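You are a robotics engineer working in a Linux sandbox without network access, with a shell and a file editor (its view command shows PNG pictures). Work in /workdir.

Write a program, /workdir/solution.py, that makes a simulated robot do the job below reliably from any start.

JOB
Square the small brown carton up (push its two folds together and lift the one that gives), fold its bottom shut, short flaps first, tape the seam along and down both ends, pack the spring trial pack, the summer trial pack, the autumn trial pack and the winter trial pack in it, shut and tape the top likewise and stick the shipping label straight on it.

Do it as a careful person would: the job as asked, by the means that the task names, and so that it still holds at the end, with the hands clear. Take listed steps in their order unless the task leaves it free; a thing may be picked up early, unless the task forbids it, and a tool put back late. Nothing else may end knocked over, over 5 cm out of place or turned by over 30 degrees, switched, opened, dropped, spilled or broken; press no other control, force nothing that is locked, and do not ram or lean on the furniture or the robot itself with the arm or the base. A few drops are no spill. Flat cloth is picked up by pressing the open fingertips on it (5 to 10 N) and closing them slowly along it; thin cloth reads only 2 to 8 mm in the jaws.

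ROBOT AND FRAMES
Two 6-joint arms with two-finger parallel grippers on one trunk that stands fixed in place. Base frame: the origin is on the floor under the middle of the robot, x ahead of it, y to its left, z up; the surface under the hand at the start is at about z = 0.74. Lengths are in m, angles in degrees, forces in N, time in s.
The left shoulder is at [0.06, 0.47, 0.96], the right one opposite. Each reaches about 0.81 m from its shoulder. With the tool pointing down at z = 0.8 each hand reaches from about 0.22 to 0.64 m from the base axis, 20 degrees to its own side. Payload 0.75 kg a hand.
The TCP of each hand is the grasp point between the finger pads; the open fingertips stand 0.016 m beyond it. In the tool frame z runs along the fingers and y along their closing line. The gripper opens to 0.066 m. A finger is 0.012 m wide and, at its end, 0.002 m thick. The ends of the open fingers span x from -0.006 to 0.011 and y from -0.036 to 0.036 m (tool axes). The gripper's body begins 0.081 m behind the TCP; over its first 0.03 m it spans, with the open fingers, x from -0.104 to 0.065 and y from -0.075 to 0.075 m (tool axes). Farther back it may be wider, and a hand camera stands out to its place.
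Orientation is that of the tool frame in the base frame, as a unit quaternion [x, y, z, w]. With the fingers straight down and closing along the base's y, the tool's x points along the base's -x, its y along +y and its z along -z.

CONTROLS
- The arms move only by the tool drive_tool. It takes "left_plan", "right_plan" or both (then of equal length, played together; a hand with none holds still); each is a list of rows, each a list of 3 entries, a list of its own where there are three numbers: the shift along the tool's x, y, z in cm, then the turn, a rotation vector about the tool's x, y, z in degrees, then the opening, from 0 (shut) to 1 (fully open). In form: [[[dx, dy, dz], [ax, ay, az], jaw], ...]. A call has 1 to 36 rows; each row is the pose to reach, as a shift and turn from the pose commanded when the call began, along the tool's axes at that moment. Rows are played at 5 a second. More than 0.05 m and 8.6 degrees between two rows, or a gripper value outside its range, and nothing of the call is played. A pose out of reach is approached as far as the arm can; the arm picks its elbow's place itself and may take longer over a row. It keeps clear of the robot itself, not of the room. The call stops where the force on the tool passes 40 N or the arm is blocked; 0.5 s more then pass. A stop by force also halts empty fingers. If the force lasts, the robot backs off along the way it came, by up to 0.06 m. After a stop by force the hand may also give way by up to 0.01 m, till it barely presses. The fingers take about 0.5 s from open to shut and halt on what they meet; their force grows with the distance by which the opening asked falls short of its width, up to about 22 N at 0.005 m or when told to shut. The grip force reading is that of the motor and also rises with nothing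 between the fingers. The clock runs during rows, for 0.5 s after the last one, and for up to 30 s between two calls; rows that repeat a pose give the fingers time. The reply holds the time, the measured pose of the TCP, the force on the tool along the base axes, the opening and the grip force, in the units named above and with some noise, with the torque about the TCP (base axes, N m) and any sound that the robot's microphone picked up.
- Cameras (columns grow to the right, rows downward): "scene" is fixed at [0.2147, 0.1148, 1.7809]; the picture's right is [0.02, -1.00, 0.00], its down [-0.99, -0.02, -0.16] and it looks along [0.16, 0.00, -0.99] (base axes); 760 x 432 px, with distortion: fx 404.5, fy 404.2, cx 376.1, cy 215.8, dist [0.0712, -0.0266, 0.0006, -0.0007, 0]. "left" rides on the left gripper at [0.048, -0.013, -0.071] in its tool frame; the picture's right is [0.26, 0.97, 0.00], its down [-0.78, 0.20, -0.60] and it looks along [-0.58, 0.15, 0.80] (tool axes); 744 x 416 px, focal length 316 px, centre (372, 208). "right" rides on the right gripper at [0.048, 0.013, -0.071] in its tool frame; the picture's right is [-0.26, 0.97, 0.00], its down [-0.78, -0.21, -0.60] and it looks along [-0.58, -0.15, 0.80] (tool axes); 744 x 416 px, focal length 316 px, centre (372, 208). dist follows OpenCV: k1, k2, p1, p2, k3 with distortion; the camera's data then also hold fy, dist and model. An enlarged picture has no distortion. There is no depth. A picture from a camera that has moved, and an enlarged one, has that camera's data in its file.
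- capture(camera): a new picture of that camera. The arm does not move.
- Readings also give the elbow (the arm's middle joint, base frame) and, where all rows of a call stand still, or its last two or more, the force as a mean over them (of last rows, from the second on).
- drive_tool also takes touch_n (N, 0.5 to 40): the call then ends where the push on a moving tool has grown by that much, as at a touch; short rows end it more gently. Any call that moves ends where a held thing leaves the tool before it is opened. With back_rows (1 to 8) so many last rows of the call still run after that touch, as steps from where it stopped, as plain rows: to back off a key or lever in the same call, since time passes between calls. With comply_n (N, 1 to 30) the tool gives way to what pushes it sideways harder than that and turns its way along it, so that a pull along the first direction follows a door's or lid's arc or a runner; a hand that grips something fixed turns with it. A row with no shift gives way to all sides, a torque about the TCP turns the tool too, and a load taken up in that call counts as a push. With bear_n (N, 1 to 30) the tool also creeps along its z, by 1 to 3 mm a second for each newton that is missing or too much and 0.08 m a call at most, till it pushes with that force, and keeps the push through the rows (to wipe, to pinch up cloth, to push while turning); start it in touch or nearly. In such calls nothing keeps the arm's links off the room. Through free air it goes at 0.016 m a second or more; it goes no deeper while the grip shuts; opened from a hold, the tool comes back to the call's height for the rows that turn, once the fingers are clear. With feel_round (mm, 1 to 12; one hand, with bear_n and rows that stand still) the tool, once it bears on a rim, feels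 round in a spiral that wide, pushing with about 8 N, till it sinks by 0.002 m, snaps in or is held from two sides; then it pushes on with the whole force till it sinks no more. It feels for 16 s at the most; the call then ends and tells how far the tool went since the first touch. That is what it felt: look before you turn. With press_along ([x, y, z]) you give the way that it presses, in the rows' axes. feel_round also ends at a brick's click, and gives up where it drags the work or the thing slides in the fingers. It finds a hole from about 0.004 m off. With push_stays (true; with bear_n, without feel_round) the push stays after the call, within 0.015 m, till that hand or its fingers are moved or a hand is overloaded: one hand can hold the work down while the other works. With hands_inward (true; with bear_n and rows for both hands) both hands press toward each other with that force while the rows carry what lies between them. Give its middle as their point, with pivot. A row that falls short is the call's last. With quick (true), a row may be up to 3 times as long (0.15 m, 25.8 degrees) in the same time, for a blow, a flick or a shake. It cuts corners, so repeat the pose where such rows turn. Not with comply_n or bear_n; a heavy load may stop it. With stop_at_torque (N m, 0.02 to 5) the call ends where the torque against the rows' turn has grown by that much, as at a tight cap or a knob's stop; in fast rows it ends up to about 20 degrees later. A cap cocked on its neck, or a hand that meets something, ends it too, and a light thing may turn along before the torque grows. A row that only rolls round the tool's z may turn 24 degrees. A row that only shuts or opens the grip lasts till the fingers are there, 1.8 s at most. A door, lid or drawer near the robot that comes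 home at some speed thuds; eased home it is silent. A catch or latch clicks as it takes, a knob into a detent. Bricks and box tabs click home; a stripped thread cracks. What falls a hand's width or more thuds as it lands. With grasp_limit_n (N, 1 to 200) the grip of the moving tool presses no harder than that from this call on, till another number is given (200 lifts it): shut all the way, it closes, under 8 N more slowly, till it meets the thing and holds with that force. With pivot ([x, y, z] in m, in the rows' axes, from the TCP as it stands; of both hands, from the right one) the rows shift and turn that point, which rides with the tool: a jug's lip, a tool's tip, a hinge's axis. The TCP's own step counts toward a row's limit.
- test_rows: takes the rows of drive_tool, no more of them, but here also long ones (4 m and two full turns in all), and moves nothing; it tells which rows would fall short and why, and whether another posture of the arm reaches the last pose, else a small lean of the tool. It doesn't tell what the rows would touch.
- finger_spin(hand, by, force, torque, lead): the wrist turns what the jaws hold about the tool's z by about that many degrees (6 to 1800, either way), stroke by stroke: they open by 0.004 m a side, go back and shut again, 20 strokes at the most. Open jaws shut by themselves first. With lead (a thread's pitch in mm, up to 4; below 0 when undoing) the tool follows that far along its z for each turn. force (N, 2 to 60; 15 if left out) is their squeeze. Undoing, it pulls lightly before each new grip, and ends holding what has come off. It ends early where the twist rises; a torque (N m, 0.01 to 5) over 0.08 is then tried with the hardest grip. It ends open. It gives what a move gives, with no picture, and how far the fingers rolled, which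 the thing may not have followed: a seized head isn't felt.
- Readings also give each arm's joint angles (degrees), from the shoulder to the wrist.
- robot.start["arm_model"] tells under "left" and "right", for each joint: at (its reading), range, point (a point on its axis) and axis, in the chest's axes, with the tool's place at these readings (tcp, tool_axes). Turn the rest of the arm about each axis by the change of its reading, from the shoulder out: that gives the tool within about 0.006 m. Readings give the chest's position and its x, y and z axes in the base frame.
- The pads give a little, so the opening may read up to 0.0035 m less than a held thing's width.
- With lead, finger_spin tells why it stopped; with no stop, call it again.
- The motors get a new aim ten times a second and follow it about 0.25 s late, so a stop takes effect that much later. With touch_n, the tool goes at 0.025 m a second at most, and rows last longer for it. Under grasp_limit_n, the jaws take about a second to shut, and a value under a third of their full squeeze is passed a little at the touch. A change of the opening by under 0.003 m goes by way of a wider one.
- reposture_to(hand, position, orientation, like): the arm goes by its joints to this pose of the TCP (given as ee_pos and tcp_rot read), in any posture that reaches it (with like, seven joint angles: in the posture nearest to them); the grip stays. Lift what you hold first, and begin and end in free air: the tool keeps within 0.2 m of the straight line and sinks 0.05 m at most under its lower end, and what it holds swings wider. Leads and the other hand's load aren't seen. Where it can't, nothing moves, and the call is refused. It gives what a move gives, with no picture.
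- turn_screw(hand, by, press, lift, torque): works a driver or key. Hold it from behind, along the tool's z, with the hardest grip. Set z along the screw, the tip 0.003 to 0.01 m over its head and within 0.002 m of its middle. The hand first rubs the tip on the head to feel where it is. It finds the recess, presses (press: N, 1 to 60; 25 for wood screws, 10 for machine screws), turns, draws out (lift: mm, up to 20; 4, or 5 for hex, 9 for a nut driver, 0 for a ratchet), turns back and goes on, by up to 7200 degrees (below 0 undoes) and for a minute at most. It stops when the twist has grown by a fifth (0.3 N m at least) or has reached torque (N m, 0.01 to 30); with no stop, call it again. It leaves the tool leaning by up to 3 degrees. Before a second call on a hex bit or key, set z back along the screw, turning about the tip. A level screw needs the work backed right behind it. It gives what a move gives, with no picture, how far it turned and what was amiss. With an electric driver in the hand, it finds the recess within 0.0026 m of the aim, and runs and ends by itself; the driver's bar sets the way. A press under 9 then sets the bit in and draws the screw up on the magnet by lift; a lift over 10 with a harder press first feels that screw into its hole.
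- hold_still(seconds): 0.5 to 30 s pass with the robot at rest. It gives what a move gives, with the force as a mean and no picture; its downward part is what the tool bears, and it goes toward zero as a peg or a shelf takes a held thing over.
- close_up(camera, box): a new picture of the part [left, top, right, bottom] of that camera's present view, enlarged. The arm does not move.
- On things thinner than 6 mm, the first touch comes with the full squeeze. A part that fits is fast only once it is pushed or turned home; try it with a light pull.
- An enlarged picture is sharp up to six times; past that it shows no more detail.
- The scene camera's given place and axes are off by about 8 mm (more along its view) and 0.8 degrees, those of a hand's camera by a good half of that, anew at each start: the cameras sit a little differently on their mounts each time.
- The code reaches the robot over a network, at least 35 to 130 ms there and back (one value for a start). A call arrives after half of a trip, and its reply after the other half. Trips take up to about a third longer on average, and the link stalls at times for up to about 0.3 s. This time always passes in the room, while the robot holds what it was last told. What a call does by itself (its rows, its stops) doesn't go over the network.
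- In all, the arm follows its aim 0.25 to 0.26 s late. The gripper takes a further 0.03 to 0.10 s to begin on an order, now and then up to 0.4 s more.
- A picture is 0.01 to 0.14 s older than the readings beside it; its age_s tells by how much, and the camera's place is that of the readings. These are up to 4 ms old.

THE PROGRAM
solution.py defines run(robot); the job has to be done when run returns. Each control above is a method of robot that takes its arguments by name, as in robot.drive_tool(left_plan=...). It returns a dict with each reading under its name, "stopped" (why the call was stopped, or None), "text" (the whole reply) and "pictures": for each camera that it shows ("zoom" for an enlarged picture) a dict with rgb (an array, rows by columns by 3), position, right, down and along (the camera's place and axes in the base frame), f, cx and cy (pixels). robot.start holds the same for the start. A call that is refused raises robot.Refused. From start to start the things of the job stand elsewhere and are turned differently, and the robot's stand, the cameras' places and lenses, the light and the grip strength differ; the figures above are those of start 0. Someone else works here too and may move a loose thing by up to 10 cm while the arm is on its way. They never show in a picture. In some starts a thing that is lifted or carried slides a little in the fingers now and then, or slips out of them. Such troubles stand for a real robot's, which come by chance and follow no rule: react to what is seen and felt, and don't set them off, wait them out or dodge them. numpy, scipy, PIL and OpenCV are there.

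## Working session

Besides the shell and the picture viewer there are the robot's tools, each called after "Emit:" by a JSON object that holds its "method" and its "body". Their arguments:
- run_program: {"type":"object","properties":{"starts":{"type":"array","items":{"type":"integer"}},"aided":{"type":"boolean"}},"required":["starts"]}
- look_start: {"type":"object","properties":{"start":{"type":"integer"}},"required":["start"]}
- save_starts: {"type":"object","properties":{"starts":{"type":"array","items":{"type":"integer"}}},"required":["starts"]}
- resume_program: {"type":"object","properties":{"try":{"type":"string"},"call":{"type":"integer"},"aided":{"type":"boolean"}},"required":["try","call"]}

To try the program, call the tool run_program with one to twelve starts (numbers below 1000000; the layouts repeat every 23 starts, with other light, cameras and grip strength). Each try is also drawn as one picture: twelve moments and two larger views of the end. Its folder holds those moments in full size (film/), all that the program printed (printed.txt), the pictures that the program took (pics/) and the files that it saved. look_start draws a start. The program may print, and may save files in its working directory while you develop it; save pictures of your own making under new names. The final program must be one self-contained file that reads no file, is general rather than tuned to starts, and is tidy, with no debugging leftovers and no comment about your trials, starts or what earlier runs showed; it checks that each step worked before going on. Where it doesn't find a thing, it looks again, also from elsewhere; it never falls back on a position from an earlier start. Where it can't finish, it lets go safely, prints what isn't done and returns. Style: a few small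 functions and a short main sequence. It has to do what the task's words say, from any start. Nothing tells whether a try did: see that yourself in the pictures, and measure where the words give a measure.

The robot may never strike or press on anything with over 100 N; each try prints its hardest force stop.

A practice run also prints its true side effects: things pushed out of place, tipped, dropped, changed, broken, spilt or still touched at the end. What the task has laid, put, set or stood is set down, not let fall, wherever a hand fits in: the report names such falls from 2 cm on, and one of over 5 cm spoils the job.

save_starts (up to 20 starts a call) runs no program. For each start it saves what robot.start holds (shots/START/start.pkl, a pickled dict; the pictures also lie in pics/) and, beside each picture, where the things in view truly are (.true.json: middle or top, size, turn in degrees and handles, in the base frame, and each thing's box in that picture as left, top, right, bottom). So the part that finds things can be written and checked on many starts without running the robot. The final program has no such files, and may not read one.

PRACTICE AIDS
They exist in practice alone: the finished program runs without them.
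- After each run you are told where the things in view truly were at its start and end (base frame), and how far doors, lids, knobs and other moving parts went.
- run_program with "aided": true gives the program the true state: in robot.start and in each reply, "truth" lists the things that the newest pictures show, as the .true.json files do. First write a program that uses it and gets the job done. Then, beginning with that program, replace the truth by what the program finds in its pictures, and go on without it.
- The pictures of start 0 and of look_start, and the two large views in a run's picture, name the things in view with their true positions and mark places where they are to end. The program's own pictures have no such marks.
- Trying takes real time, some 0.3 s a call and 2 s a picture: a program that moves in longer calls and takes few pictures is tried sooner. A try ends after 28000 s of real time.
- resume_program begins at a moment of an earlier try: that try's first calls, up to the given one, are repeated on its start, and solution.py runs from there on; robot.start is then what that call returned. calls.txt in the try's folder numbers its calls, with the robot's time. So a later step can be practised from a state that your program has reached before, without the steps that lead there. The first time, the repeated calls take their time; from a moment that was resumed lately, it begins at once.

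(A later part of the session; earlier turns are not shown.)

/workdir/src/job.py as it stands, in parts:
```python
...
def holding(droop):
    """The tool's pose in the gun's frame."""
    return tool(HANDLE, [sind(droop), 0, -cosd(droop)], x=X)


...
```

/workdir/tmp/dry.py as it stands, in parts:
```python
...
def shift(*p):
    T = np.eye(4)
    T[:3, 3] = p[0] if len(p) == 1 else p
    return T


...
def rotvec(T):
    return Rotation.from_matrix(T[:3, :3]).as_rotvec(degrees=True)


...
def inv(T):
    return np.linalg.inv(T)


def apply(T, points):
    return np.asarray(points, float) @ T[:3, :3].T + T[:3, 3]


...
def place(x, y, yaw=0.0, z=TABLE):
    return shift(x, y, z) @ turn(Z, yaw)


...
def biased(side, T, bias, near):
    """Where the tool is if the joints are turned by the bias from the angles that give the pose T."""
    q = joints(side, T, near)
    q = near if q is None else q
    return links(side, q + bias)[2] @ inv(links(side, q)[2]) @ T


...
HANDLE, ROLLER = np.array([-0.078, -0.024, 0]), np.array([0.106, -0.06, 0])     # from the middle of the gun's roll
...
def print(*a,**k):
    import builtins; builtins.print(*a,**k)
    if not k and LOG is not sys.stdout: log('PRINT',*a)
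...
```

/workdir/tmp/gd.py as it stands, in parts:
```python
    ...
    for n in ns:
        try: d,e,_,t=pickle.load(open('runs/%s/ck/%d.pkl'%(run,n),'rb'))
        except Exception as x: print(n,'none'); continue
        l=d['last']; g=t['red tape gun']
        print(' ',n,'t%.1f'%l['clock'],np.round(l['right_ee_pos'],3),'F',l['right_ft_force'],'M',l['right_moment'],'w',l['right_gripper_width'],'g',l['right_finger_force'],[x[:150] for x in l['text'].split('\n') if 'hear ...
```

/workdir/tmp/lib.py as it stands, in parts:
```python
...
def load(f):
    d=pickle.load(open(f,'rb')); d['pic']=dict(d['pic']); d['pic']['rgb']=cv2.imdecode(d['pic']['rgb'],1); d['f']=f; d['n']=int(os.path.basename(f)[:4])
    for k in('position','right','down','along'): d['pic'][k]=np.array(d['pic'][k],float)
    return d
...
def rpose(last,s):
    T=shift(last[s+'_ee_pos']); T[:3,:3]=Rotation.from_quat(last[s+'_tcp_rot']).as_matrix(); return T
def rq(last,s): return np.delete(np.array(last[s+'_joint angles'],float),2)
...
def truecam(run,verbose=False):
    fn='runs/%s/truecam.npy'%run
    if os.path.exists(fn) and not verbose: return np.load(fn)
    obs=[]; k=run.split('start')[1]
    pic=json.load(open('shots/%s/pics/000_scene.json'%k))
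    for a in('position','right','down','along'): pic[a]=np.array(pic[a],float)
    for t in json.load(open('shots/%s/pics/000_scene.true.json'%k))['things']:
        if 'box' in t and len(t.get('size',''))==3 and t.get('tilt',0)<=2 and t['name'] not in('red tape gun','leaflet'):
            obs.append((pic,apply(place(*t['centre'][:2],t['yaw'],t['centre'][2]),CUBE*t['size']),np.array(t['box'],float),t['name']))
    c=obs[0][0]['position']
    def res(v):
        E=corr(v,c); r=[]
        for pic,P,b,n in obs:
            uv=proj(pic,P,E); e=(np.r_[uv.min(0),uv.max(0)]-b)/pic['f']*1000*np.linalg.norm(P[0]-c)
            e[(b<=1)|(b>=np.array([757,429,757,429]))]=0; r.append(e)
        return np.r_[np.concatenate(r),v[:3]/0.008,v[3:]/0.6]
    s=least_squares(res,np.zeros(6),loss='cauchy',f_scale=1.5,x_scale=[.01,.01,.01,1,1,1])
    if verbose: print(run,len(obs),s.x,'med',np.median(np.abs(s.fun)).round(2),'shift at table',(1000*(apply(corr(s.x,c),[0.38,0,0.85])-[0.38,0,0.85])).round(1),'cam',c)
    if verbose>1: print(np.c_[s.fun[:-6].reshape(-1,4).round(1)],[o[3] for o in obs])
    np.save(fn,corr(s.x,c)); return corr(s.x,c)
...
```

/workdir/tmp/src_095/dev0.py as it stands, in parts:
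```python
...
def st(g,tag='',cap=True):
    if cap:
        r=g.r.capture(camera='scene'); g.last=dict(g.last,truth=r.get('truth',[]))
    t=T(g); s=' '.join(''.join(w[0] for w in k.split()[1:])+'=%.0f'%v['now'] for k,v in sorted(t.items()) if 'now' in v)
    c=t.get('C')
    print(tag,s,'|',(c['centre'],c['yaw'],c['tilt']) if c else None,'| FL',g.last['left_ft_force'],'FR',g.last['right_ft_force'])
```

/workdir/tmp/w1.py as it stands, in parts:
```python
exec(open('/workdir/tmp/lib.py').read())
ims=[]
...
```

View /workdir/tmp/a.png

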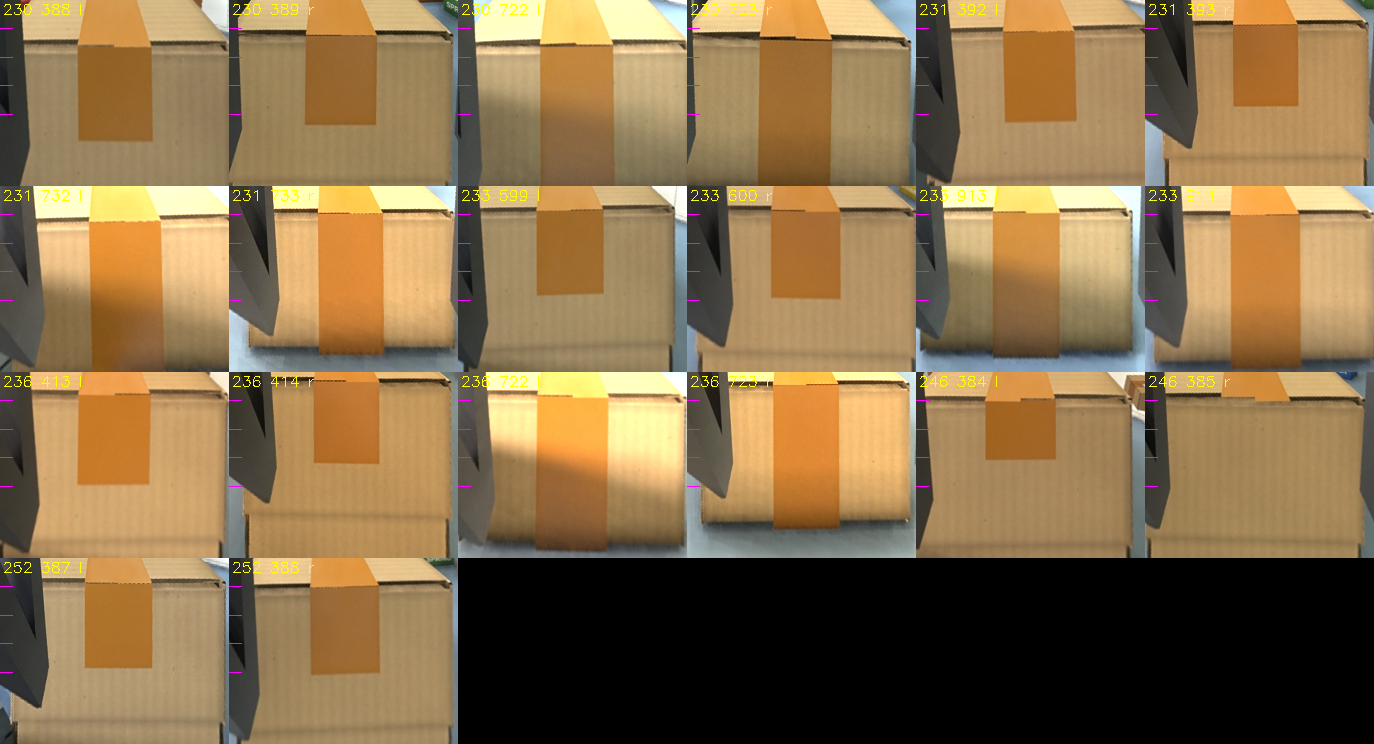

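```bash
cd /workdir; awk '/^== 8/,/^== 9/' runs/096_start246/log.txt | cut -c1-170 | grep -v "want \[-\?[0-9 ]*0 14\]"; echo; awk '/^== 8/,/^== 9/' runs/096_start233/log.txt | cut -c1-170 | head -75
```

```text
== 8 taping the bottom call 217 t 386.6
  box #218 folded 0.343 0.001 -92 f[39 41] true [38, 41, 88, 88] w88 t90 err (0 7 -0.0) m0.96 0.5s
  box #220 folded 0.343 -0.000 -92 f[38 41] true [38, 41, 88, 88] w88 t90 err (0 6 -0.2) m0.95 0.6s
  box #227 folded 0.378 -0.128 -44 f[38 40] true [38, 41, 88, 88] w88 t90 err (-1 4 -1.0) m0.98 0.6s
  box #229 folded 0.378 -0.126 -44 f[40 45] true [38, 41, 88, 88] w88 t90 err (-0 5 -0.6) m0.99 0.5s
    pressed #235 0.378 -0.133 -42 [90, 90, 90, 90] [-2 -1 16] [ 5  2 16] 
  box #240 shut 0.376 -0.129 -43 f[85 93] true [90, 88, 90, 90] w88 t90 err (1 6 -1.2) m0.97 0.6s
   astride 10 6
  gun #244 0.478 -0.500 10 err (-2 3 1.0) m0.98 1.6s
  stays 0.93 [ 0.005  -0.0025  0.5169]
    grasp [-0.0012 -0.0007 -0.0002] 0.022
  held_gun #256 moved [-0.  4. -2.] [0.1 5.5 1.4] err [ 4.  6. -2.] m0.72 0.5s
   #258 read [155 -7 -23] true [151 -10 -20] phi 32 F [-6 -6 -6] 
   #260 read [141 -8 -67] true [139 -12 -66] phi 32 F [ 6  7 -4] 
   #262 read [140 -3 -58] true [138 -7 -56] phi 32 F [-2 -1 -6] 
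   #264 want [125 0 -56] err [2 2 9] read [112 -2 -55] true [125 -6 -67] phi 22 F [13  6 -5] 
   #266 want [125 0 -49] err [ 3 1 14] read [108 -1 -50] true [126 -6 -64] phi 20 F [ 8  2 -8] 
   #268 want [125 0 -42] err [3 0 6] read [104 0 -34] true [127 -8 -49] phi 19 F [ 7  1 -7] 
   #270 want [125 0 -36] err [3 0 4] read [104 0 -23] true [126 -7 -39] phi 19 F [ 7  2 -8] 
   #272 want [125 0 -29] err [3 0 1] read [102 0 -13] true [126 -11 -29] phi 19 F [ 7  0 -7] 
   #274 want [125 0 -22] err [3 0 0] read [102 0 -6] true [126 -11 -22] phi 19 F [ 7  0 -8] 
   #276 want [125 0 -16] err [ 3 -1 -1] read [102 1 2] true [125 -9 -14] phi 19 F [ 7  1 -8] 
   #278 want [125 0 -9] err [ 4 -1 -1] read [101 1 10] true [125 -10 -6] phi 19 F [ 6 -1 -8] 
   #280 want [125 0 -2] err [ 5 -2 -1] read [92 2 24] true [114 -13 9] phi 22 F [ 7  1 -4] 
   #282 read [134 1 22] true [131 -9 23] phi 25 F [ 3  4 -4] 
   #284 read [96 1 25] true [92 -5 25] phi -8 F [ 1  7 -1] 
    half #311 0.375 -0.135 -42 [90, 90, 90, 90] [ 4 -2 16] [1 0 2] roller [ 0.004 -0.008  0.015] phi -9 read [ 0.008 -0.     0.013]
   #335 read [-118 -1 33] true [-123 -6 33] phi -28 F [ 4 -6 -8] 
   #337 read [-147 2 19] true [-152 -4 18] phi -52 F [ 8 -7 -6] 
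   #339 read [-142 2 0] true [-147 -5 -1] phi -61 F [ 6 -5 -4] 
   #341 read [-142 0 -3] true [-146 -7 -6] phi -60 F [-3  2 -2] 
    round #342 0.376 -0.134 -42 [90, 90, 90, 90] [ 0  0 17] [-1  3 -2] roller [-0.146 -0.006 -0.006] phi -61 read [-0.142  0.    -0.003]
   #344 want [-125 0 -5] err [-4 -5 30] read [-99 5 -7] true [-132 -21 -27] phi -50 F [-14   8  -4] RIP 13
   #346 want [-125 0 -12] err [-4 -4 19] read [-98 4 -3] true [-132 -23 -23] phi -49 F [-9  3 -6] 
   #348 want [-125 0 -19] err [-4 -3 8] read [-97 3 2] true [-131 -25 -18] phi -49 F [-8  5 -6] 
   #350 want [-125 0 -26] err [-4 -3 1] read [-97 3 3] true [-131 -26 -17] phi -49 F [-13   8  -5] 
   #352 want [-125 0 -34] err [-5 2 -2] read [-94 -2 1] true [-133 -34 -21] phi -48 F [-13   7  -4] 
   #354 want [-125 0 -41] err [-5 2 -6] read [-94 -2 -2] true [-132 -35 -23] phi -48 F [-10   5  -3] 
   #356 want [-125 0 -48] err [-5 2 -8] read [-94 -2 -7] true [-133 -35 -29] phi -48 F [-5  1 -2] 
  #357 drive_tool:  | heard: snap
   #358 want [-125 0 -55] err [ -5 -3 -14] read [-94 3 -8] true [-134 -37 -29] phi -49 F [-10   3   4] 
   #360 want [-125 0 -62] err [-5 1 -2] read [-94 -1 -27] true [-134 -40 -48] phi -48 F [-8  1  0] 
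    down #361 0.376 -0.134 -42 [90, 90, 90, 90] [ 0  0 16] [-5  6  0] roller [-0.134 -0.04  -0.048] phi -48 read [-0.094 -0.001 -0.027]
   #363 read [-150 0 -28] true [-164 -4 -40] phi -52 F [ 6 -6 -5] 
   #365 read [-153 1 23] true [-171 -3 14] phi -37 F [-1  1 -7] 
   #369 read [-155 0 39] true [-173 -3 33] phi -31 F [-2  2 -6] 
   #371 read [-1 0 57] true [-19 -3 56] phi -10 F [-2  7  0] 
   #373 read [171 -4 48] true [162 -8 47] phi 4 F [-4 -6 -7] 
  box #380 shut 0.376 -0.130 -43 f[88 88] true [90, 90, 90, 90] w88 t90 err (-1 4 -1.0) m0.98 0.6s
  tape #########################################
  wall left #####################...........
  wall right #######.........................
== 9 turning it over call 386 t 589.9

== 8 taping the bottom call 241 t 428.2
  box #242 folded 0.352 -0.011 -91 f[40 40] true [38, 39, 86, 86] w90 t90 err (-0 2 -0.9) m0.95 0.6s
  box #244 folded 0.351 -0.011 -91 f[42 38] true [38, 39, 86, 86] w90 t90 err (-1 2 -1.0) m0.95 0.6s
  box #251 folded 0.374 -0.132 -45 f[40 38] true [38, 38, 86, 86] w90 t90 err (-0 1 0.0) m0.95 0.7s
  box #253 folded 0.376 -0.133 -45 f[39 37] true [38, 38, 86, 86] w90 t90 err (2 0 -0.2) m0.93 0.6s
    pressed #258 0.369 -0.137 -42 [90, 90, 90, 90] [-2  0 17] [ 4  1 15] 
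  box #263 shut 0.369 -0.133 -43 f[89 93] true [90, 90, 90, 90] w90 t90 err (3 7 -1.5) m0.96 0.6s
   astride 9 9
  gun #267 0.477 -0.459 30 err (-6 -4 1.6) m0.98 1.7s
  stays 0.94 [0.0131 0.0108 0.0721]
    grasp [-0.0063 -0.0015 -0.0001] 0.0215
  held_gun #279 moved [0. 1. 2.] [0.  1.8 0.4] err [ 0. -2.  8.] m0.85 0.4s
   #281 read [154 -9 -24] true [149 -7 -30] phi 31 F [-5 -4 -5] 
   #283 read [142 -9 -60] true [140 -9 -67] phi 30 F [ 2  2 -3] 
   #285 read [140 -3 -55] true [137 -1 -62] phi 30 F [-3 -3 -4] 
   #287 want [125 0 -56] err [ 2 3 13] read [113 -3 -60] true [125 1 -81] phi 22 F [11  3 -6] 
   #289 want [125 0 -49] err [ 2 3 13] read [111 -3 -52] true [126 4 -74] phi 20 F [10  2 -6] 
   #291 want [125 0 -42] err [2 1 7] read [110 -1 -38] true [126 2 -60] phi 20 F [ 9  1 -8] 
   #293 want [125 0 -36] err [2 0 3] read [109 0 -27] true [127 7 -50] phi 20 F [10  2 -8] RIP 1
   #295 want [125 0 -29] err [2 0 2] read [109 0 -19] true [127 6 -43] phi 20 F [ 8  2 -8] 
   #297 want [125 0 -22] err [ 2 -1 -1] read [109 1 -9] true [126 4 -32] phi 20 F [ 8  2 -8] RIP 2
   #299 want [125 0 -16] err [ 2 -2 0] read [109 2 -4] true [125 7 -26] phi 21 F [ 8  3 -7] 
   #301 want [125 0 -9] err [ 2 -1 0] read [109 1 3] true [125 7 -19] phi 21 F [ 9  2 -7] 
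   #303 want [125 0 -2] err [ 2 -1 1] read [109 1 9] true [125 7 -12] phi 21 F [ 9  2 -7] RIP 3
   #305 read [132 -2 16] true [134 11 3] phi 23 F [ 2  3 -5] 
   #307 read [95 2 23] true [99 18 12] phi -9 F [ 1  3 -1] 
   #309 read [96 -3 23] true [99 12 12] phi -9 F [ 0  1 -4] 
   #311 want [100 0 14] err [ 0 -3 -8] read [100 3 19] true [102 18 13] phi -9 F [ 1  2 12] 
   #313 want [90 0 14] err [-8 -1 -6] read [99 1 16] true [101 13 12] phi -10 F [2 3 9] RIP 4
   #315 want [80 0 14] err [-5 3 -3] read [86 -3 15] true [88 11 12] phi -11 F [3 3 7] RIP 5
   #317 want [71 0 14] err [-3 3 -2] read [74 -3 14] true [73 9 12] phi -10 F [2 1 7] 
   #319 want [61 0 14] err [ 0 3 -1] read [61 -3 14] true [60 13 12] phi -10 F [ 2 -1  5] RIP 6
   #321 want [51 0 14] err [ 2 2 -1] read [49 -2 14] true [50 13 12] phi -10 F [ 1 -4  2] RIP 7
   #323 want [41 0 14] err [1 1 0] read [40 -1 14] true [39 13 12] phi -10 F [ 1 -2  0] 
   #325 want [32 0 14] err [3 0 0] read [28 0 14] true [28 17 12] phi -10 F [ 1 -1  2] 
   #327 want [22 0 14] err [ 0 -1 0] read [21 1 14] true [20 15 12] phi -10 F [2 0 1] 
   #329 want [12 0 14] err [-2 0 0] read [14 0 13] true [14 16 12] phi -10 F [ 1 -1  2] 
    half #336 0.369 -0.138 -42 [90, 90, 90, 90] [ 2 -2 17] [1 0 2] roller [0.011 0.016 0.012] phi -10 read [0.012 0.    0.013]
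   #338 want [ 4 0 14] err [-1 0 0] read [ 5 0 14] true [ 4 13 12] phi -10 F [ 2 -2  2] RIP 8
   #340 want [-6 0 14] err [-1 1 0] read [-5 -1 13] true [-8 15 12] phi -10 F [ 2 -4  1] RIP 9
   #342 want [-16 0 14] err [1 0 0] read [-17 0 14] true [-18 14 12] phi -10 F [ 2 -3  1] 
   #344 want [-27 0 14] err [0 0 0] read [-26 0 14] true [-27 15 13] phi -10 F [ 1 -2  2] 
   #346 want [-37 0 14] err [ 0 -1 0] read [-37 1 14] true [-36 16 13] phi -11 F [ 2 -3  2] 
   #348 want [-47 0 14] err [-1 0 0] read [-46 0 14] true [-48 14 13] phi -10 F [ 1 -4  1] 
   #350 want [-57 0 14] err [0 0 0] read [-57 0 14] true [-58 17 13] phi -11 F [ 2 -4  1] 
   #352 want [-67 0 14] err [ 0 -1 0] read [-68 1 13] true [-70 16 13] phi -10 F [ 2 -3  1] 
   #354 want [-78 0 14] err [-1 1 0] read [-77 -1 14] true [-79 15 13] phi -10 F [ 2 -3  2] 
   #356 want [-88 0 14] err [-1 -1 0] read [-87 1 14] true [-89 17 13] phi -10 F [ 3 -4  2] 
   #358 want [-98 0 14] err [1 0 0] read [-99 0 13] true [-99 18 13] phi -11 F [ 2 -2  2] 
  #359 drive_tool:  | heard: snap
   #360 read [-113 -2 32] true [-115 16 31] phi -29 F [ 4 -4 -6] 
   #362 read [-143 1 15] true [-145 20 14] phi -53 F [ 6 -5 -5] 
   #364 read [-139 0 -4] true [-140 17 -4] phi -62 F [ 6 -3 -5] 
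    round #365 0.369 -0.137 -42 [90, 90, 90, 90] [ 1  0 16] [ 2 -6 -5] roller [-0.14   0.017 -0.004] phi -62 read [-0.139 -0.    -0.004]
   #367 want [-125 0 -5] err [-2 -3 19] read [-110 3 -8] true [-125 26 -24] phi -55 F [-14   5  -5] 
   #369 want [-125 0 -12] err [-2 -3 10] read [-109 3 -6] true [-125 25 -22] phi -55 F [-13   5  -5] 
   #371 want [-125 0 -19] err [-2 -3 3] read [-109 3 -5] true [-124 25 -20] phi -55 F [-13   6  -6] 
   #373 want [-125 0 -26] err [-3 0 4] read [-102 0 -6] true [-124 26 -21] phi -56 F [-13   7  -4] 
   #375 want [-125 0 -34] err [-3 0 1] read [-102 0 -10] true [-125 25 -27] phi -55 F [-15   6  -4] 
   #377 want [-125 0 -41] err [-3 1 -2] read [-102 -1 -14] true [-124 24 -30] phi -55 F [-13   4  -3] 
   #379 want [-125 0 -48] err [-3 1 -5] read [-102 -1 -18] true [-126 25 -35] phi -54 F [-9  1 -3] 
   #381 want [-125 0 -55] err [-3 1 -6] read [-102 -1 -24] true [-125 25 -41] phi -54 F [-8  0 -2] 
   #383 want [-125 0 -62] err [-3 -1 -6] read [-102 1 -32] true [-124 25 -48] phi -54 F [-6 -1 -2] 
    down #384 0.376 -0.144 -41 [90, 90, 90, 90] [ 0  0 17] [-5  4 -2] roller [-0.124  0.025 -0.048] phi -54 read [-0.102  0.001 -0.032]
   #386 read [-149 -1 -27] true [-173 27 -43] phi -52 F [ 6 -4 -5] 
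   #388 read [-151 0 25] true [-177 33 14] phi -38 F [-2  2 -6] 
   #392 read [-151 1 42] true [-178 34 32] phi -31 F [-2  2 -5] 
   #394 read [ 1 1 59] true [-23 26 56] phi -11 F [ 0  6 -2] 
   #396 read [173 -4 49] true [157 14 48] phi 3 F [-3 -4 -7] 
  box #403 shut 0.377 -0.142 -40 f[ 86 100] true [90, 90, 90, 90] w90 t90 err (1 3 1.3) m0.97 0.6s
  tape .................########################
PRINT tape seam: the tape does not cover the seam
  box #412 folded 0.377 -0.142 -40 f[70 26] true [90, 90, 90, 90] w90 t90 err (1 3 1.2) m0.94 0.6s
  box #414 folded 0.377 -0.143 -41 f[65 41] true [90, 90, 90, 90] w90 t90 err (2 2 -0.1) m0.93 0.7s
    pressed #417 0.378 -0.146 -41 [90, 90, 90, 90] [-6  4 19] [ 2 -1 16] 
```

```bash
cd /workdir; for k in 238 244 243; do echo "=== $k"; awk '/^== 8/,/^== 9/' runs/096_start$k/log.txt | cut -c1-230; done; cat tmp/gr.py
```

```text
=== 238
== 8 taping the bottom call 209 t 372.9
  box #210 folded 0.356 -0.013 -90 f[38 40] true [36, 40, 86, 86] w90 t90 err (6 3 -0.7) m0.95 0.5s
  box #212 folded 0.356 -0.014 -89 f[39 40] true [36, 40, 86, 86] w90 t90 err (6 2 -0.2) m0.95 0.5s
  box #219 folded 0.372 -0.133 -45 f[36 39] true [36, 39, 86, 86] w90 t90 err (6 3 0.5) m0.95 0.6s
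  box #221 folded 0.373 -0.133 -45 f[36 40] true [36, 39, 86, 86] w90 t90 err (7 3 0.0) m0.95 0.6s
    pressed #225 0.365 -0.138 -42 [90, 90, 90, 90] [-2 -1 15] [ 5  2 15] 
  box #230 shut 0.369 -0.137 -42 f[81 92] true [90, 90, 90, 90] w89 t90 err (7 5 -0.5) m0.96 0.6s
   astride 15 11
  gun #232 0.650 -0.413 -3 err (11 2 0.8) m0.94 0.9s
  stays 0.83 [-0.0002  0.0032  1.7569]
  #240 drive_tool: stopped in row 2 (right hand): the force on the tool passed its limit at 44 N (the reading | 
PRINT tape seam: stopped in row 2 (right hand): the force on the tool passed its limit at 44 N (the readings are from after the stop); the commanded pose is now the measured one
  box #247 folded 0.347 -0.130 -54 f[59 53] true [52, 52, 88, 88] w89 t90 err (6 3 0.7) m0.97 0.7s
  box #249 folded 0.347 -0.129 -54 f[58 54] true [52, 52, 88, 88] w89 t90 err (6 4 0.7) m0.97 0.6s
  box #256 folded 0.374 -0.132 -44 f[58 53] true [52, 52, 88, 88] w89 t90 err (7 2 0.2) m0.97 0.7s
  box #258 folded 0.375 -0.131 -45 f[62 55] true [52, 52, 88, 88] w89 t90 err (8 2 -0.6) m0.96 0.7s
    pressed #261 0.362 -0.137 -41 [90, 90, 90, 90] [-6  6 20] [ 1 -3 19] 
  box #265 shut 0.364 -0.137 -42 f[81 91] true [90, 88, 90, 90] w88 t90 err (7 5 -0.8) m0.96 0.6s
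   astride 25 11
PRINT tape seam: the long flaps are not pressed flat
  box #272 folded 0.353 -0.129 -46 f[66 54] true [53, 52, 89, 89] w88 t90 err (6 3 0.4) m0.97 0.5s
  box #274 folded 0.352 -0.129 -46 f[61 55] true [53, 52, 89, 89] w88 t90 err (6 3 0.4) m0.96 0.6s
  box #281 folded 0.375 -0.131 -44 f[58 53] true [52, 52, 88, 88] w89 t90 err (7 2 0.1) m0.97 0.6s
  box #283 folded 0.375 -0.131 -44 f[60 84] true [52, 52, 88, 88] w89 t90 err (8 3 -0.4) m0.97 0.7s
    pressed #288 0.362 -0.136 -41 [90, 90, 90, 90] [-5  8 16] [ 2 -1 18] 
  box #292 shut 0.365 -0.136 -42 f[81 91] true [90, 89, 90, 90] w88 t90 err (6 5 -0.8) m0.96 0.6s
   astride 26 11
PRINT tape seam: the long flaps are not pressed flat
GAVE UP taping the bottom the long flaps are not pressed flat
=== 244
== 8 taping the bottom call 210 t 389.6
  box #211 folded 0.369 -0.024 -90 f[38 41] true [38, 40, 88, 88] w88 t88 err (-2 4 0.2) m0.95 0.5s
  box #213 folded 0.369 -0.024 -90 f[38 42] true [38, 40, 88, 88] w88 t88 err (-2 4 0.2) m0.95 0.5s
  box #220 folded 0.394 -0.142 -44 f[38 39] true [38, 38, 86, 86] w90 t90 err (2 4 1.2) m0.95 0.7s
  box #222 folded 0.394 -0.142 -44 f[38 38] true [38, 38, 86, 86] w90 t90 err (1 5 1.0) m0.96 0.6s
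  box #229 folded 0.413 -0.126 -44 f[39 38] true [38, 38, 86, 86] w90 t90 err (2 5 0.9) m0.94 0.6s
  box #231 folded 0.413 -0.126 -45 f[37 69] true [38, 38, 86, 86] w90 t90 err (3 4 0.1) m0.93 0.7s
    pressed #236 0.405 -0.136 -43 [90, 90, 90, 90] [-3  0 16] [ 4  1 18] 
  box #241 shut 0.404 -0.131 -42 f[82 90] true [90, 87, 90, 90] w90 t90 err (0 8 1.1) m0.95 0.6s
   astride 17 8
  gun #243 0.556 -0.463 -6 err (8 9 1.1) m0.96 1.1s
  stays 0.9 [0.005  0.0013 0.5333]
  #248 drive_tool: stopped in row 1 (right hand): the force on the tool passed its limit at 47 N (the reading | 
PRINT tape seam: stopped in row 1 (right hand): the force on the tool passed its limit at 47 N (the readings are from after the stop); the commanded pose is now the measured one
  box #255 folded 0.380 -0.123 -57 f[54 50] true [52, 49, 88, 87] w89 t90 err (1 6 1.4) m0.96 0.6s
  box #257 folded 0.380 -0.123 -56 f[53 50] true [52, 49, 88, 87] w89 t90 err (1 6 1.5) m0.96 0.6s
  box #264 folded 0.405 -0.130 -44 f[54 50] true [51, 49, 87, 87] w90 t90 err (2 5 1.4) m0.95 0.5s
  box #266 folded 0.405 -0.130 -45 f[62 82] true [51, 49, 87, 87] w90 t90 err (2 5 -0.2) m0.95 0.6s
    pressed #270 0.391 -0.141 -40 [90, 90, 90, 90] [-4  3 18] [ 3  0 15] 
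  box #275 shut 0.388 -0.138 -39 f[87 91] true [90, 83, 90, 90] w89 t90 err (-1 7 1.1) m0.96 0.6s
   astride 31 8
PRINT tape seam: the long flaps are not pressed flat
  box #282 folded 0.390 -0.130 -34 f[54 52] true [52, 51, 87, 87] w90 t90 err (1 6 1.6) m0.97 0.5s
  box #284 folded 0.390 -0.130 -34 f[55 52] true [52, 51, 87, 87] w90 t90 err (0 6 1.6) m0.97 0.5s
  box #291 folded 0.403 -0.132 -44 f[53 82] true [51, 51, 87, 87] w90 t90 err (3 5 0.9) m0.95 0.6s
  box #293 folded 0.403 -0.132 -45 f[53 85] true [51, 51, 87, 87] w90 t90 err (2 6 -0.2) m0.95 0.5s
    pressed #297 0.389 -0.143 -40 [90, 90, 90, 90] [-4  2 17] [ 4  1 15] 
  box #302 shut 0.387 -0.140 -39 f[87 89] true [90, 84, 90, 90] w89 t90 err (-0 7 1.3) m0.96 0.7s
   astride 31 8
PRINT tape seam: the long flaps are not pressed flat
GAVE UP taping the bottom the long flaps are not pressed flat
=== 243
== 8 taping the bottom call 262 t 443.1
  box #263 folded 0.352 -0.020 -86 f[38 39] true [38, 39, 88, 88] w88 t90 err (1 6 -0.2) m0.95 0.6s
  box #265 folded 0.352 -0.020 -87 f[42 39] true [38, 39, 88, 88] w88 t90 err (1 6 -0.7) m0.95 0.6s
  box #272 folded 0.376 -0.127 -42 f[39 40] true [37, 39, 88, 88] w88 t90 err (1 6 1.3) m0.96 0.6s
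  box #274 folded 0.377 -0.128 -43 f[36 40] true [37, 39, 88, 88] w88 t90 err (2 6 0.2) m0.94 0.7s
    pressed #277 0.372 -0.136 -42 [90, 90, 90, 90] [-5  4 17] [ 2 -1 15] 
  box #282 shut 0.373 -0.129 -44 f[89 93] true [90, 89, 90, 90] w87 t90 err (4 10 -1.9) m0.95 0.5s
   astride 17 8
  gun #286 0.512 -0.474 13 err (-4 1 0.6) m0.98 1.5s
  stays 0.86 [0.0213 0.0079 0.9091]
  gun #293 0.512 -0.474 13 err (-3 2 0.5) m0.96 1.5s
  stays 0.86 [0.0207 0.0078 1.0355]
  gun #300 0.512 -0.475 12 err (-3 1 0.5) m0.98 1.5s
  stays 0.85 [0.0204 0.0091 1.2411]
  gun #307 0.512 -0.474 13 err (-3 2 0.7) m0.97 1.5s
  stays 0.86 [0.0209 0.0076 0.8736]
PRINT tape seam: the tape gun does not stay where it was seen
  box #317 folded 0.350 -0.108 -44 f[57 53] true [53, 51, 89, 89] w88 t90 err (2 6 -0.3) m0.96 0.6s
  box #319 folded 0.351 -0.109 -44 f[57 53] true [53, 51, 89, 89] w88 t90 err (2 5 -0.1) m0.96 0.7s
  box #326 folded 0.375 -0.129 -42 f[57 52] true [52, 51, 89, 89] w88 t90 err (1 7 1.1) m0.96 0.6s
  box #328 folded 0.376 -0.130 -43 f[59 52] true [52, 51, 89, 89] w88 t90 err (2 6 -0.1) m0.95 0.9s
    pressed #331 0.365 -0.139 -39 [90, 90, 90, 90] [-6  6 19] [ 2 -1 16] 
  box #336 shut 0.366 -0.132 -40 f[87 93] true [90, 90, 90, 90] w87 t90 err (3 10 -1.1) m0.96 0.6s
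   astride 21 8
PRINT tape seam: the long flaps are not pressed flat
  box #343 folded 0.343 -0.118 -49 f[54 54] true [53, 52, 89, 89] w88 t90 err (1 7 0.6) m0.96 0.6s
  box #345 folded 0.343 -0.118 -50 f[54 54] true [53, 52, 89, 89] w88 t90 err (1 7 0.4) m0.96 0.6s
  box #352 folded 0.374 -0.129 -42 f[57 54] true [52, 52, 89, 89] w88 t90 err (1 6 1.1) m0.96 0.6s
  box #354 folded 0.375 -0.130 -43 f[58 54] true [52, 52, 89, 89] w88 t90 err (3 6 -0.3) m0.95 0.6s
    pressed #359 0.364 -0.140 -39 [90, 90, 90, 90] [-6  7 19] [ 1 -2 19] 
  box #364 shut 0.365 -0.133 -40 f[88 93] true [90, 89, 90, 90] w87 t90 err (3 10 -0.9) m0.96 0.6s
   astride 22 8
PRINT tape seam: the long flaps are not pressed flat
GAVE UP taping the bottom the long flaps are not pressed flat
import re,glob
for f in sorted(glob.glob('runs/09[0-5]*/log.txt')+glob.glob('runs/089*/log.txt')):
    L=open(f).read().split('\n')
    for i,l in enumerate(L):
        if l.startswith('    grasp'):
            g=[x for x in L[max(0,i-5):i] if x.startswith('  gun #')]; s=[x for x in L[max(0,i-3):i] if x.startswith('  stays')]
            nx=[x for x in L[i+1:i+4] if 'held' in x]
            print(f[5:-8].replace('start',''),re.sub(' +',' ',' | '.join([g[-1][6:-10] if g else '',s[-1][12:] if s else '',l[10:],(nx[0][11:70] if nx else '')])))
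```

```bash
cd /workdir; cat > tmp/h4.py <<'EOF'
exec(open('/workdir/tmp/lib.py').read())
run,a,b=sys.argv[1].replace('_','_start'),int(sys.argv[2]),int(sys.argv[3])
for n in range(a,b+1):
    d,e,_,t=pickle.load(open('runs/%s/ck/%d.pkl'%(run,n),'rb')); l=d['last']
    g=t['red tape gun']; G=place(g['centre'][0],g['centre'][1],g['yaw'],0.769)@shift(0.036,0.008,0)
    P=biased('right',rpose(l,'right'),d['bias']['right'],rq(l,'right')); H=inv(G@holding(42))
    print(n,(1000*(apply(inv(G),P[:3,3])-HANDLE)).round(),'aim',(1000*(apply(inv(G),d['aim']['right'][:3,3])-HANDLE)).round(),'rot',rotvec(H@P).round(1),'F',(G[:3,:3].T@l['right_ft_force']).round(),'M',l['right_moment'],'w%.4f'%l['right_gripper_width'],rq(l,'right').round(),'| L',np.round(l['left_ft_force']))
print(d['bias']['right'].round(1))
EOF
python3 tmp/h4.py 096_238 233 241; python3 tmp/h4.py 096_244 244 249; python3 tmp/h4.py 096_243 287 289;  python3 tmp/h4.py 096_230 246 256; ls runs/096_start238/data | grep gun;  ls runs/096_start244/data | grep gun
```

```text
233 [ 5.  2. 74.] aim [11.  2. 80.] rot [-10.   -0.8  10.8] F [-4. -1.  3.] M [0.06, -0.03, 0.08] w0.0662 [ 11.  25. 112. 110. -20.  95.] | L [-1.  3. 13.]
234 [ 5.  2. 74.] aim [11.  2. 80.] rot [-10.   -0.8  10.8] F [-4. -1.  3.] M [0.06, -0.03, 0.08] w0.0662 [ 11.  25. 112. 110. -20.  95.] | L [-1.  3. 13.]
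235 [11.  2. 53.] aim [17.  2. 59.] rot [-10.4  -0.7  11.5] F [-3.  0.  2.] M [-0.07, 0.02, -0.14] w0.0662 [ 11.  29. 110. 104. -19. 102.] | L [-0.  4. 14.]
236 [14.  2. 52.] aim [17.  2. 56.] rot [-10.2   0.5  11.6] F [-1. -1.  1.] M [-0.07, 0.01, -0.01] w0.0662 [ 11.  29. 110.  99. -19. 107.] | L [-1.  4. 14.]
237 [13.  2. 51.] aim [14.  2. 55.] rot [-10.    0.4  11. ] F [ 1. -0.  1.] M [-0.1, 0.01, -0.05] w0.0662 [ 11.  29. 110.  99. -19. 107.] | L [-0.  3. 13.]
238 [13.  2. 50.] aim [13.  2. 54.] rot [-10.1  -0.   11.6] F [1. 0. 2.] M [-0.06, 0.02, 0.02] w0.0662 [ 11.  29. 110. 100. -19. 106.] | L [-1.  3. 14.]
239 [11.  2. 36.] aim [ 2. -0.  9.] rot [-8.6  3.6 13.7] F [-14.  -3.  30.] M [0.73, -0.64, 0.32] w0.0657 [ 11.  32. 110.  82. -19. 127.] | L [-0.  2. 14.]
240 [10.  0. 36.] aim [10.  0. 36.] rot [-8.2  4.4 13.2] F [1. 0. 0.] M [0.1, -0.07, 0.06] w0.0662 [ 11.  33. 109.  81. -20. 128.] | L [0. 0. 6.]
241 [10.  0. 36.] aim [10.  0. 36.] rot [-8.1  4.2 13.1] F [2. 1. 0.] M [0.0, -0.03, 0.02] w0.0662 [ 11.  33. 109.  81. -20. 128.] | L [-1.  2.  5.]
[ 0.7 -0.3 -0.3 -1.  -1.6 -1.4]
244 [ 7. 10. 80.] aim [ 7.  9. 80.] rot [-12.3   0.2  13.9] F [ 0. -1.  1.] M [0.1, 0.03, 0.11] w0.0656 [  9.  13. 131.  88. -20. 119.] | L [-1.  3. 15.]
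245 [ 7. 10. 80.] aim [ 7.  9. 80.] rot [-12.3   0.2  13.9] F [ 0. -1.  1.] M [0.1, 0.03, 0.11] w0.0656 [  9.  13. 131.  88. -20. 119.] | L [-1.  3. 15.]
246 [ 7.  9. 51.] aim [ 7.  7. 53.] rot [-12.7  -0.3  14.3] F [-1. -0.  1.] M [0.08, 0.02, 0.09] w0.0656 [  9.  18. 132.  76. -21. 132.] | L [-0.  1. 14.]
247 [ 7.  9. 30.] aim [-4.  5.  8.] rot [-10.6   3.6  15.6] F [-12.  -2.  33.] M [0.72, -0.78, 0.31] w0.0649 [  9.  24. 131.  59. -25. 153.] | L [ 3. -1. 12.]
248 [ 4.  8. 28.] aim [ 4.  8. 28.] rot [-9.9  4.1 14.8] F [ 2.  1. -2.] M [-0.1, -0.08, -0.06] w0.0653 [  9.  24. 131.  58. -26. 154.] | L [-2.  4.  5.]
249 [ 4.  8. 28.] aim [ 4.  8. 28.] rot [-9.9  4.1 14.8] F [ 3.  1. -3.] M [-0.11, -0.11, 0.0] w0.0653 [  9.  24. 131.  58. -26. 154.] | L [-2.  4.  4.]
[ 0.7 -0.1  0.2  0.6 -2.3  0.5]
287 [-2.  3. 80.] aim [-3.  1. 80.] rot [ 0.7  0.1 -1. ] F [ 1. -0.  1.] M [0.04, -0.04, 0.08] w0.0656 [-16.   8. 140. 102.  20.  46.] | L [ 2.  3. 15.]
288 [-2.  3. 80.] aim [-3.  1. 80.] rot [ 0.7  0.1 -1. ] F [ 1. -0.  1.] M [0.04, -0.04, 0.08] w0.0656 [-16.   8. 140. 102.  20.  46.] | L [ 2.  3. 15.]
289 [-158.  120.  259.] aim [-155.  120.  267.] rot [  48.    -7.8 -161.4] F [-0. -1. -3.] M [0.06, -0.1, -0.01] w0.0656 [ 14. -34. 128.  -5.  79.   9.] | L [ 2.  3. 15.]
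[-0.7 -0.2 -0.4  3.4 -0.3  4.4]
246 [-9.  4. 80.] aim [-9.  2. 80.] rot [ 8.7 -0.1 -9.8] F [-1. -0.  1.] M [0.08, -0.07, 0.1] w0.0659 [ -4.   7. 140. 102.  17.  51.] | L [ 0. -0. 15.]
247 [-9.  4. 80.] aim [-9.  2. 80.] rot [ 8.7 -0.1 -9.8] F [-1. -0.  1.] M [0.08, -0.07, 0.1] w0.0659 [ -4.   7. 140. 102.  17.  51.] | L [ 0. -0. 15.]
248 [-10.   1.  52.] aim [-9.  1. 53.] rot [ 7.7 -0.1 -9.5] F [0. 1. 2.] M [-0.1, 0.03, -0.05] w0.0659 [ -4.  12. 140. 120.  19.  33.] | L [ 1. -0. 15.]
249 [-11.   3.  48.] aim [-9.  3. 51.] rot [ 8.4 -0.5 -8.5] F [-1.  0.  1.] M [-0.09, 0.07, -0.07] w0.0659 [ -4.  13. 140. 119.  20.  34.] | L [ 0. -1. 15.]
250 [-10.   2.  49.] aim [-7.  2. 53.] rot [ 8.4 -0.3 -9. ] F [-0.  1.  0.] M [0.03, -0.03, -0.02] w0.0659 [ -4.  13. 140. 120.  20.  33.] | L [ 1.  0. 15.]
251 [-13.   3.   4.] aim [-7.  2.  8.] rot [ 8.  -0.6 -9.1] F [-1.  1.  3.] M [-0.06, 0.09, -0.02] w0.0659 [ -4.  23. 140. 136.  26.  16.] | L [-0. -0. 16.]
252 [-11.   4.  -1.] aim [-4.  2.  5.] rot [ 8.7  0.1 -9.2] F [-2.  1.  2.] M [-0.06, 0.11, 0.03] w0.0659 [ -4.  24. 140. 136.  28.  15.] | L [-1. -0. 16.]
253 [-8.  2.  1.] aim [-2.  1.  5.] rot [ 8.8  0.3 -9.2] F [-3.  1.  2.] M [0.06, -0.04, -0.04] w0.0659 [ -5.  25. 140. 135.  28.  16.] | L [ 0.  0. 15.]
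254 [-8.  1. -0.] aim [-2.  1.  5.] rot [ 0.3 -0.2  0.5] F [-2.  1.  0.] M [-0.06, 0.03, -0.18] w0.0217 [ -5.  25. 139. 135.  27.  16.] | L [-0.  0. 15.]
255 [-8.  1. -0.] aim [-2.  1.  5.] rot [ 0.3 -0.2  0.5] F [-2.  1.  0.] M [-0.06, 0.03, -0.18] w0.0217 [ -5.  25. 139. 135.  27.  16.] | L [-0.  0. 15.]
256 [-6.  1. 46.] aim [ 0. -0. 60.] rot [ 0.3 -2.   0.8] F [ 2. -3. -7.] M [-0.08, 0.16, 0.07] w0.0214 [ -5.  13. 141. 115.  19.  38.] | L [-0.  0. 15.]
[-2.2  0.4  0.4  4.3  2.3 -0.8]
0231_gun_scene.pkl
0232_gun_zoom.pkl
0234_gun_stays_right.pkl
0242_gun_scene.pkl
0243_gun_zoom.pkl
0245_gun_stays_right.pkl
```

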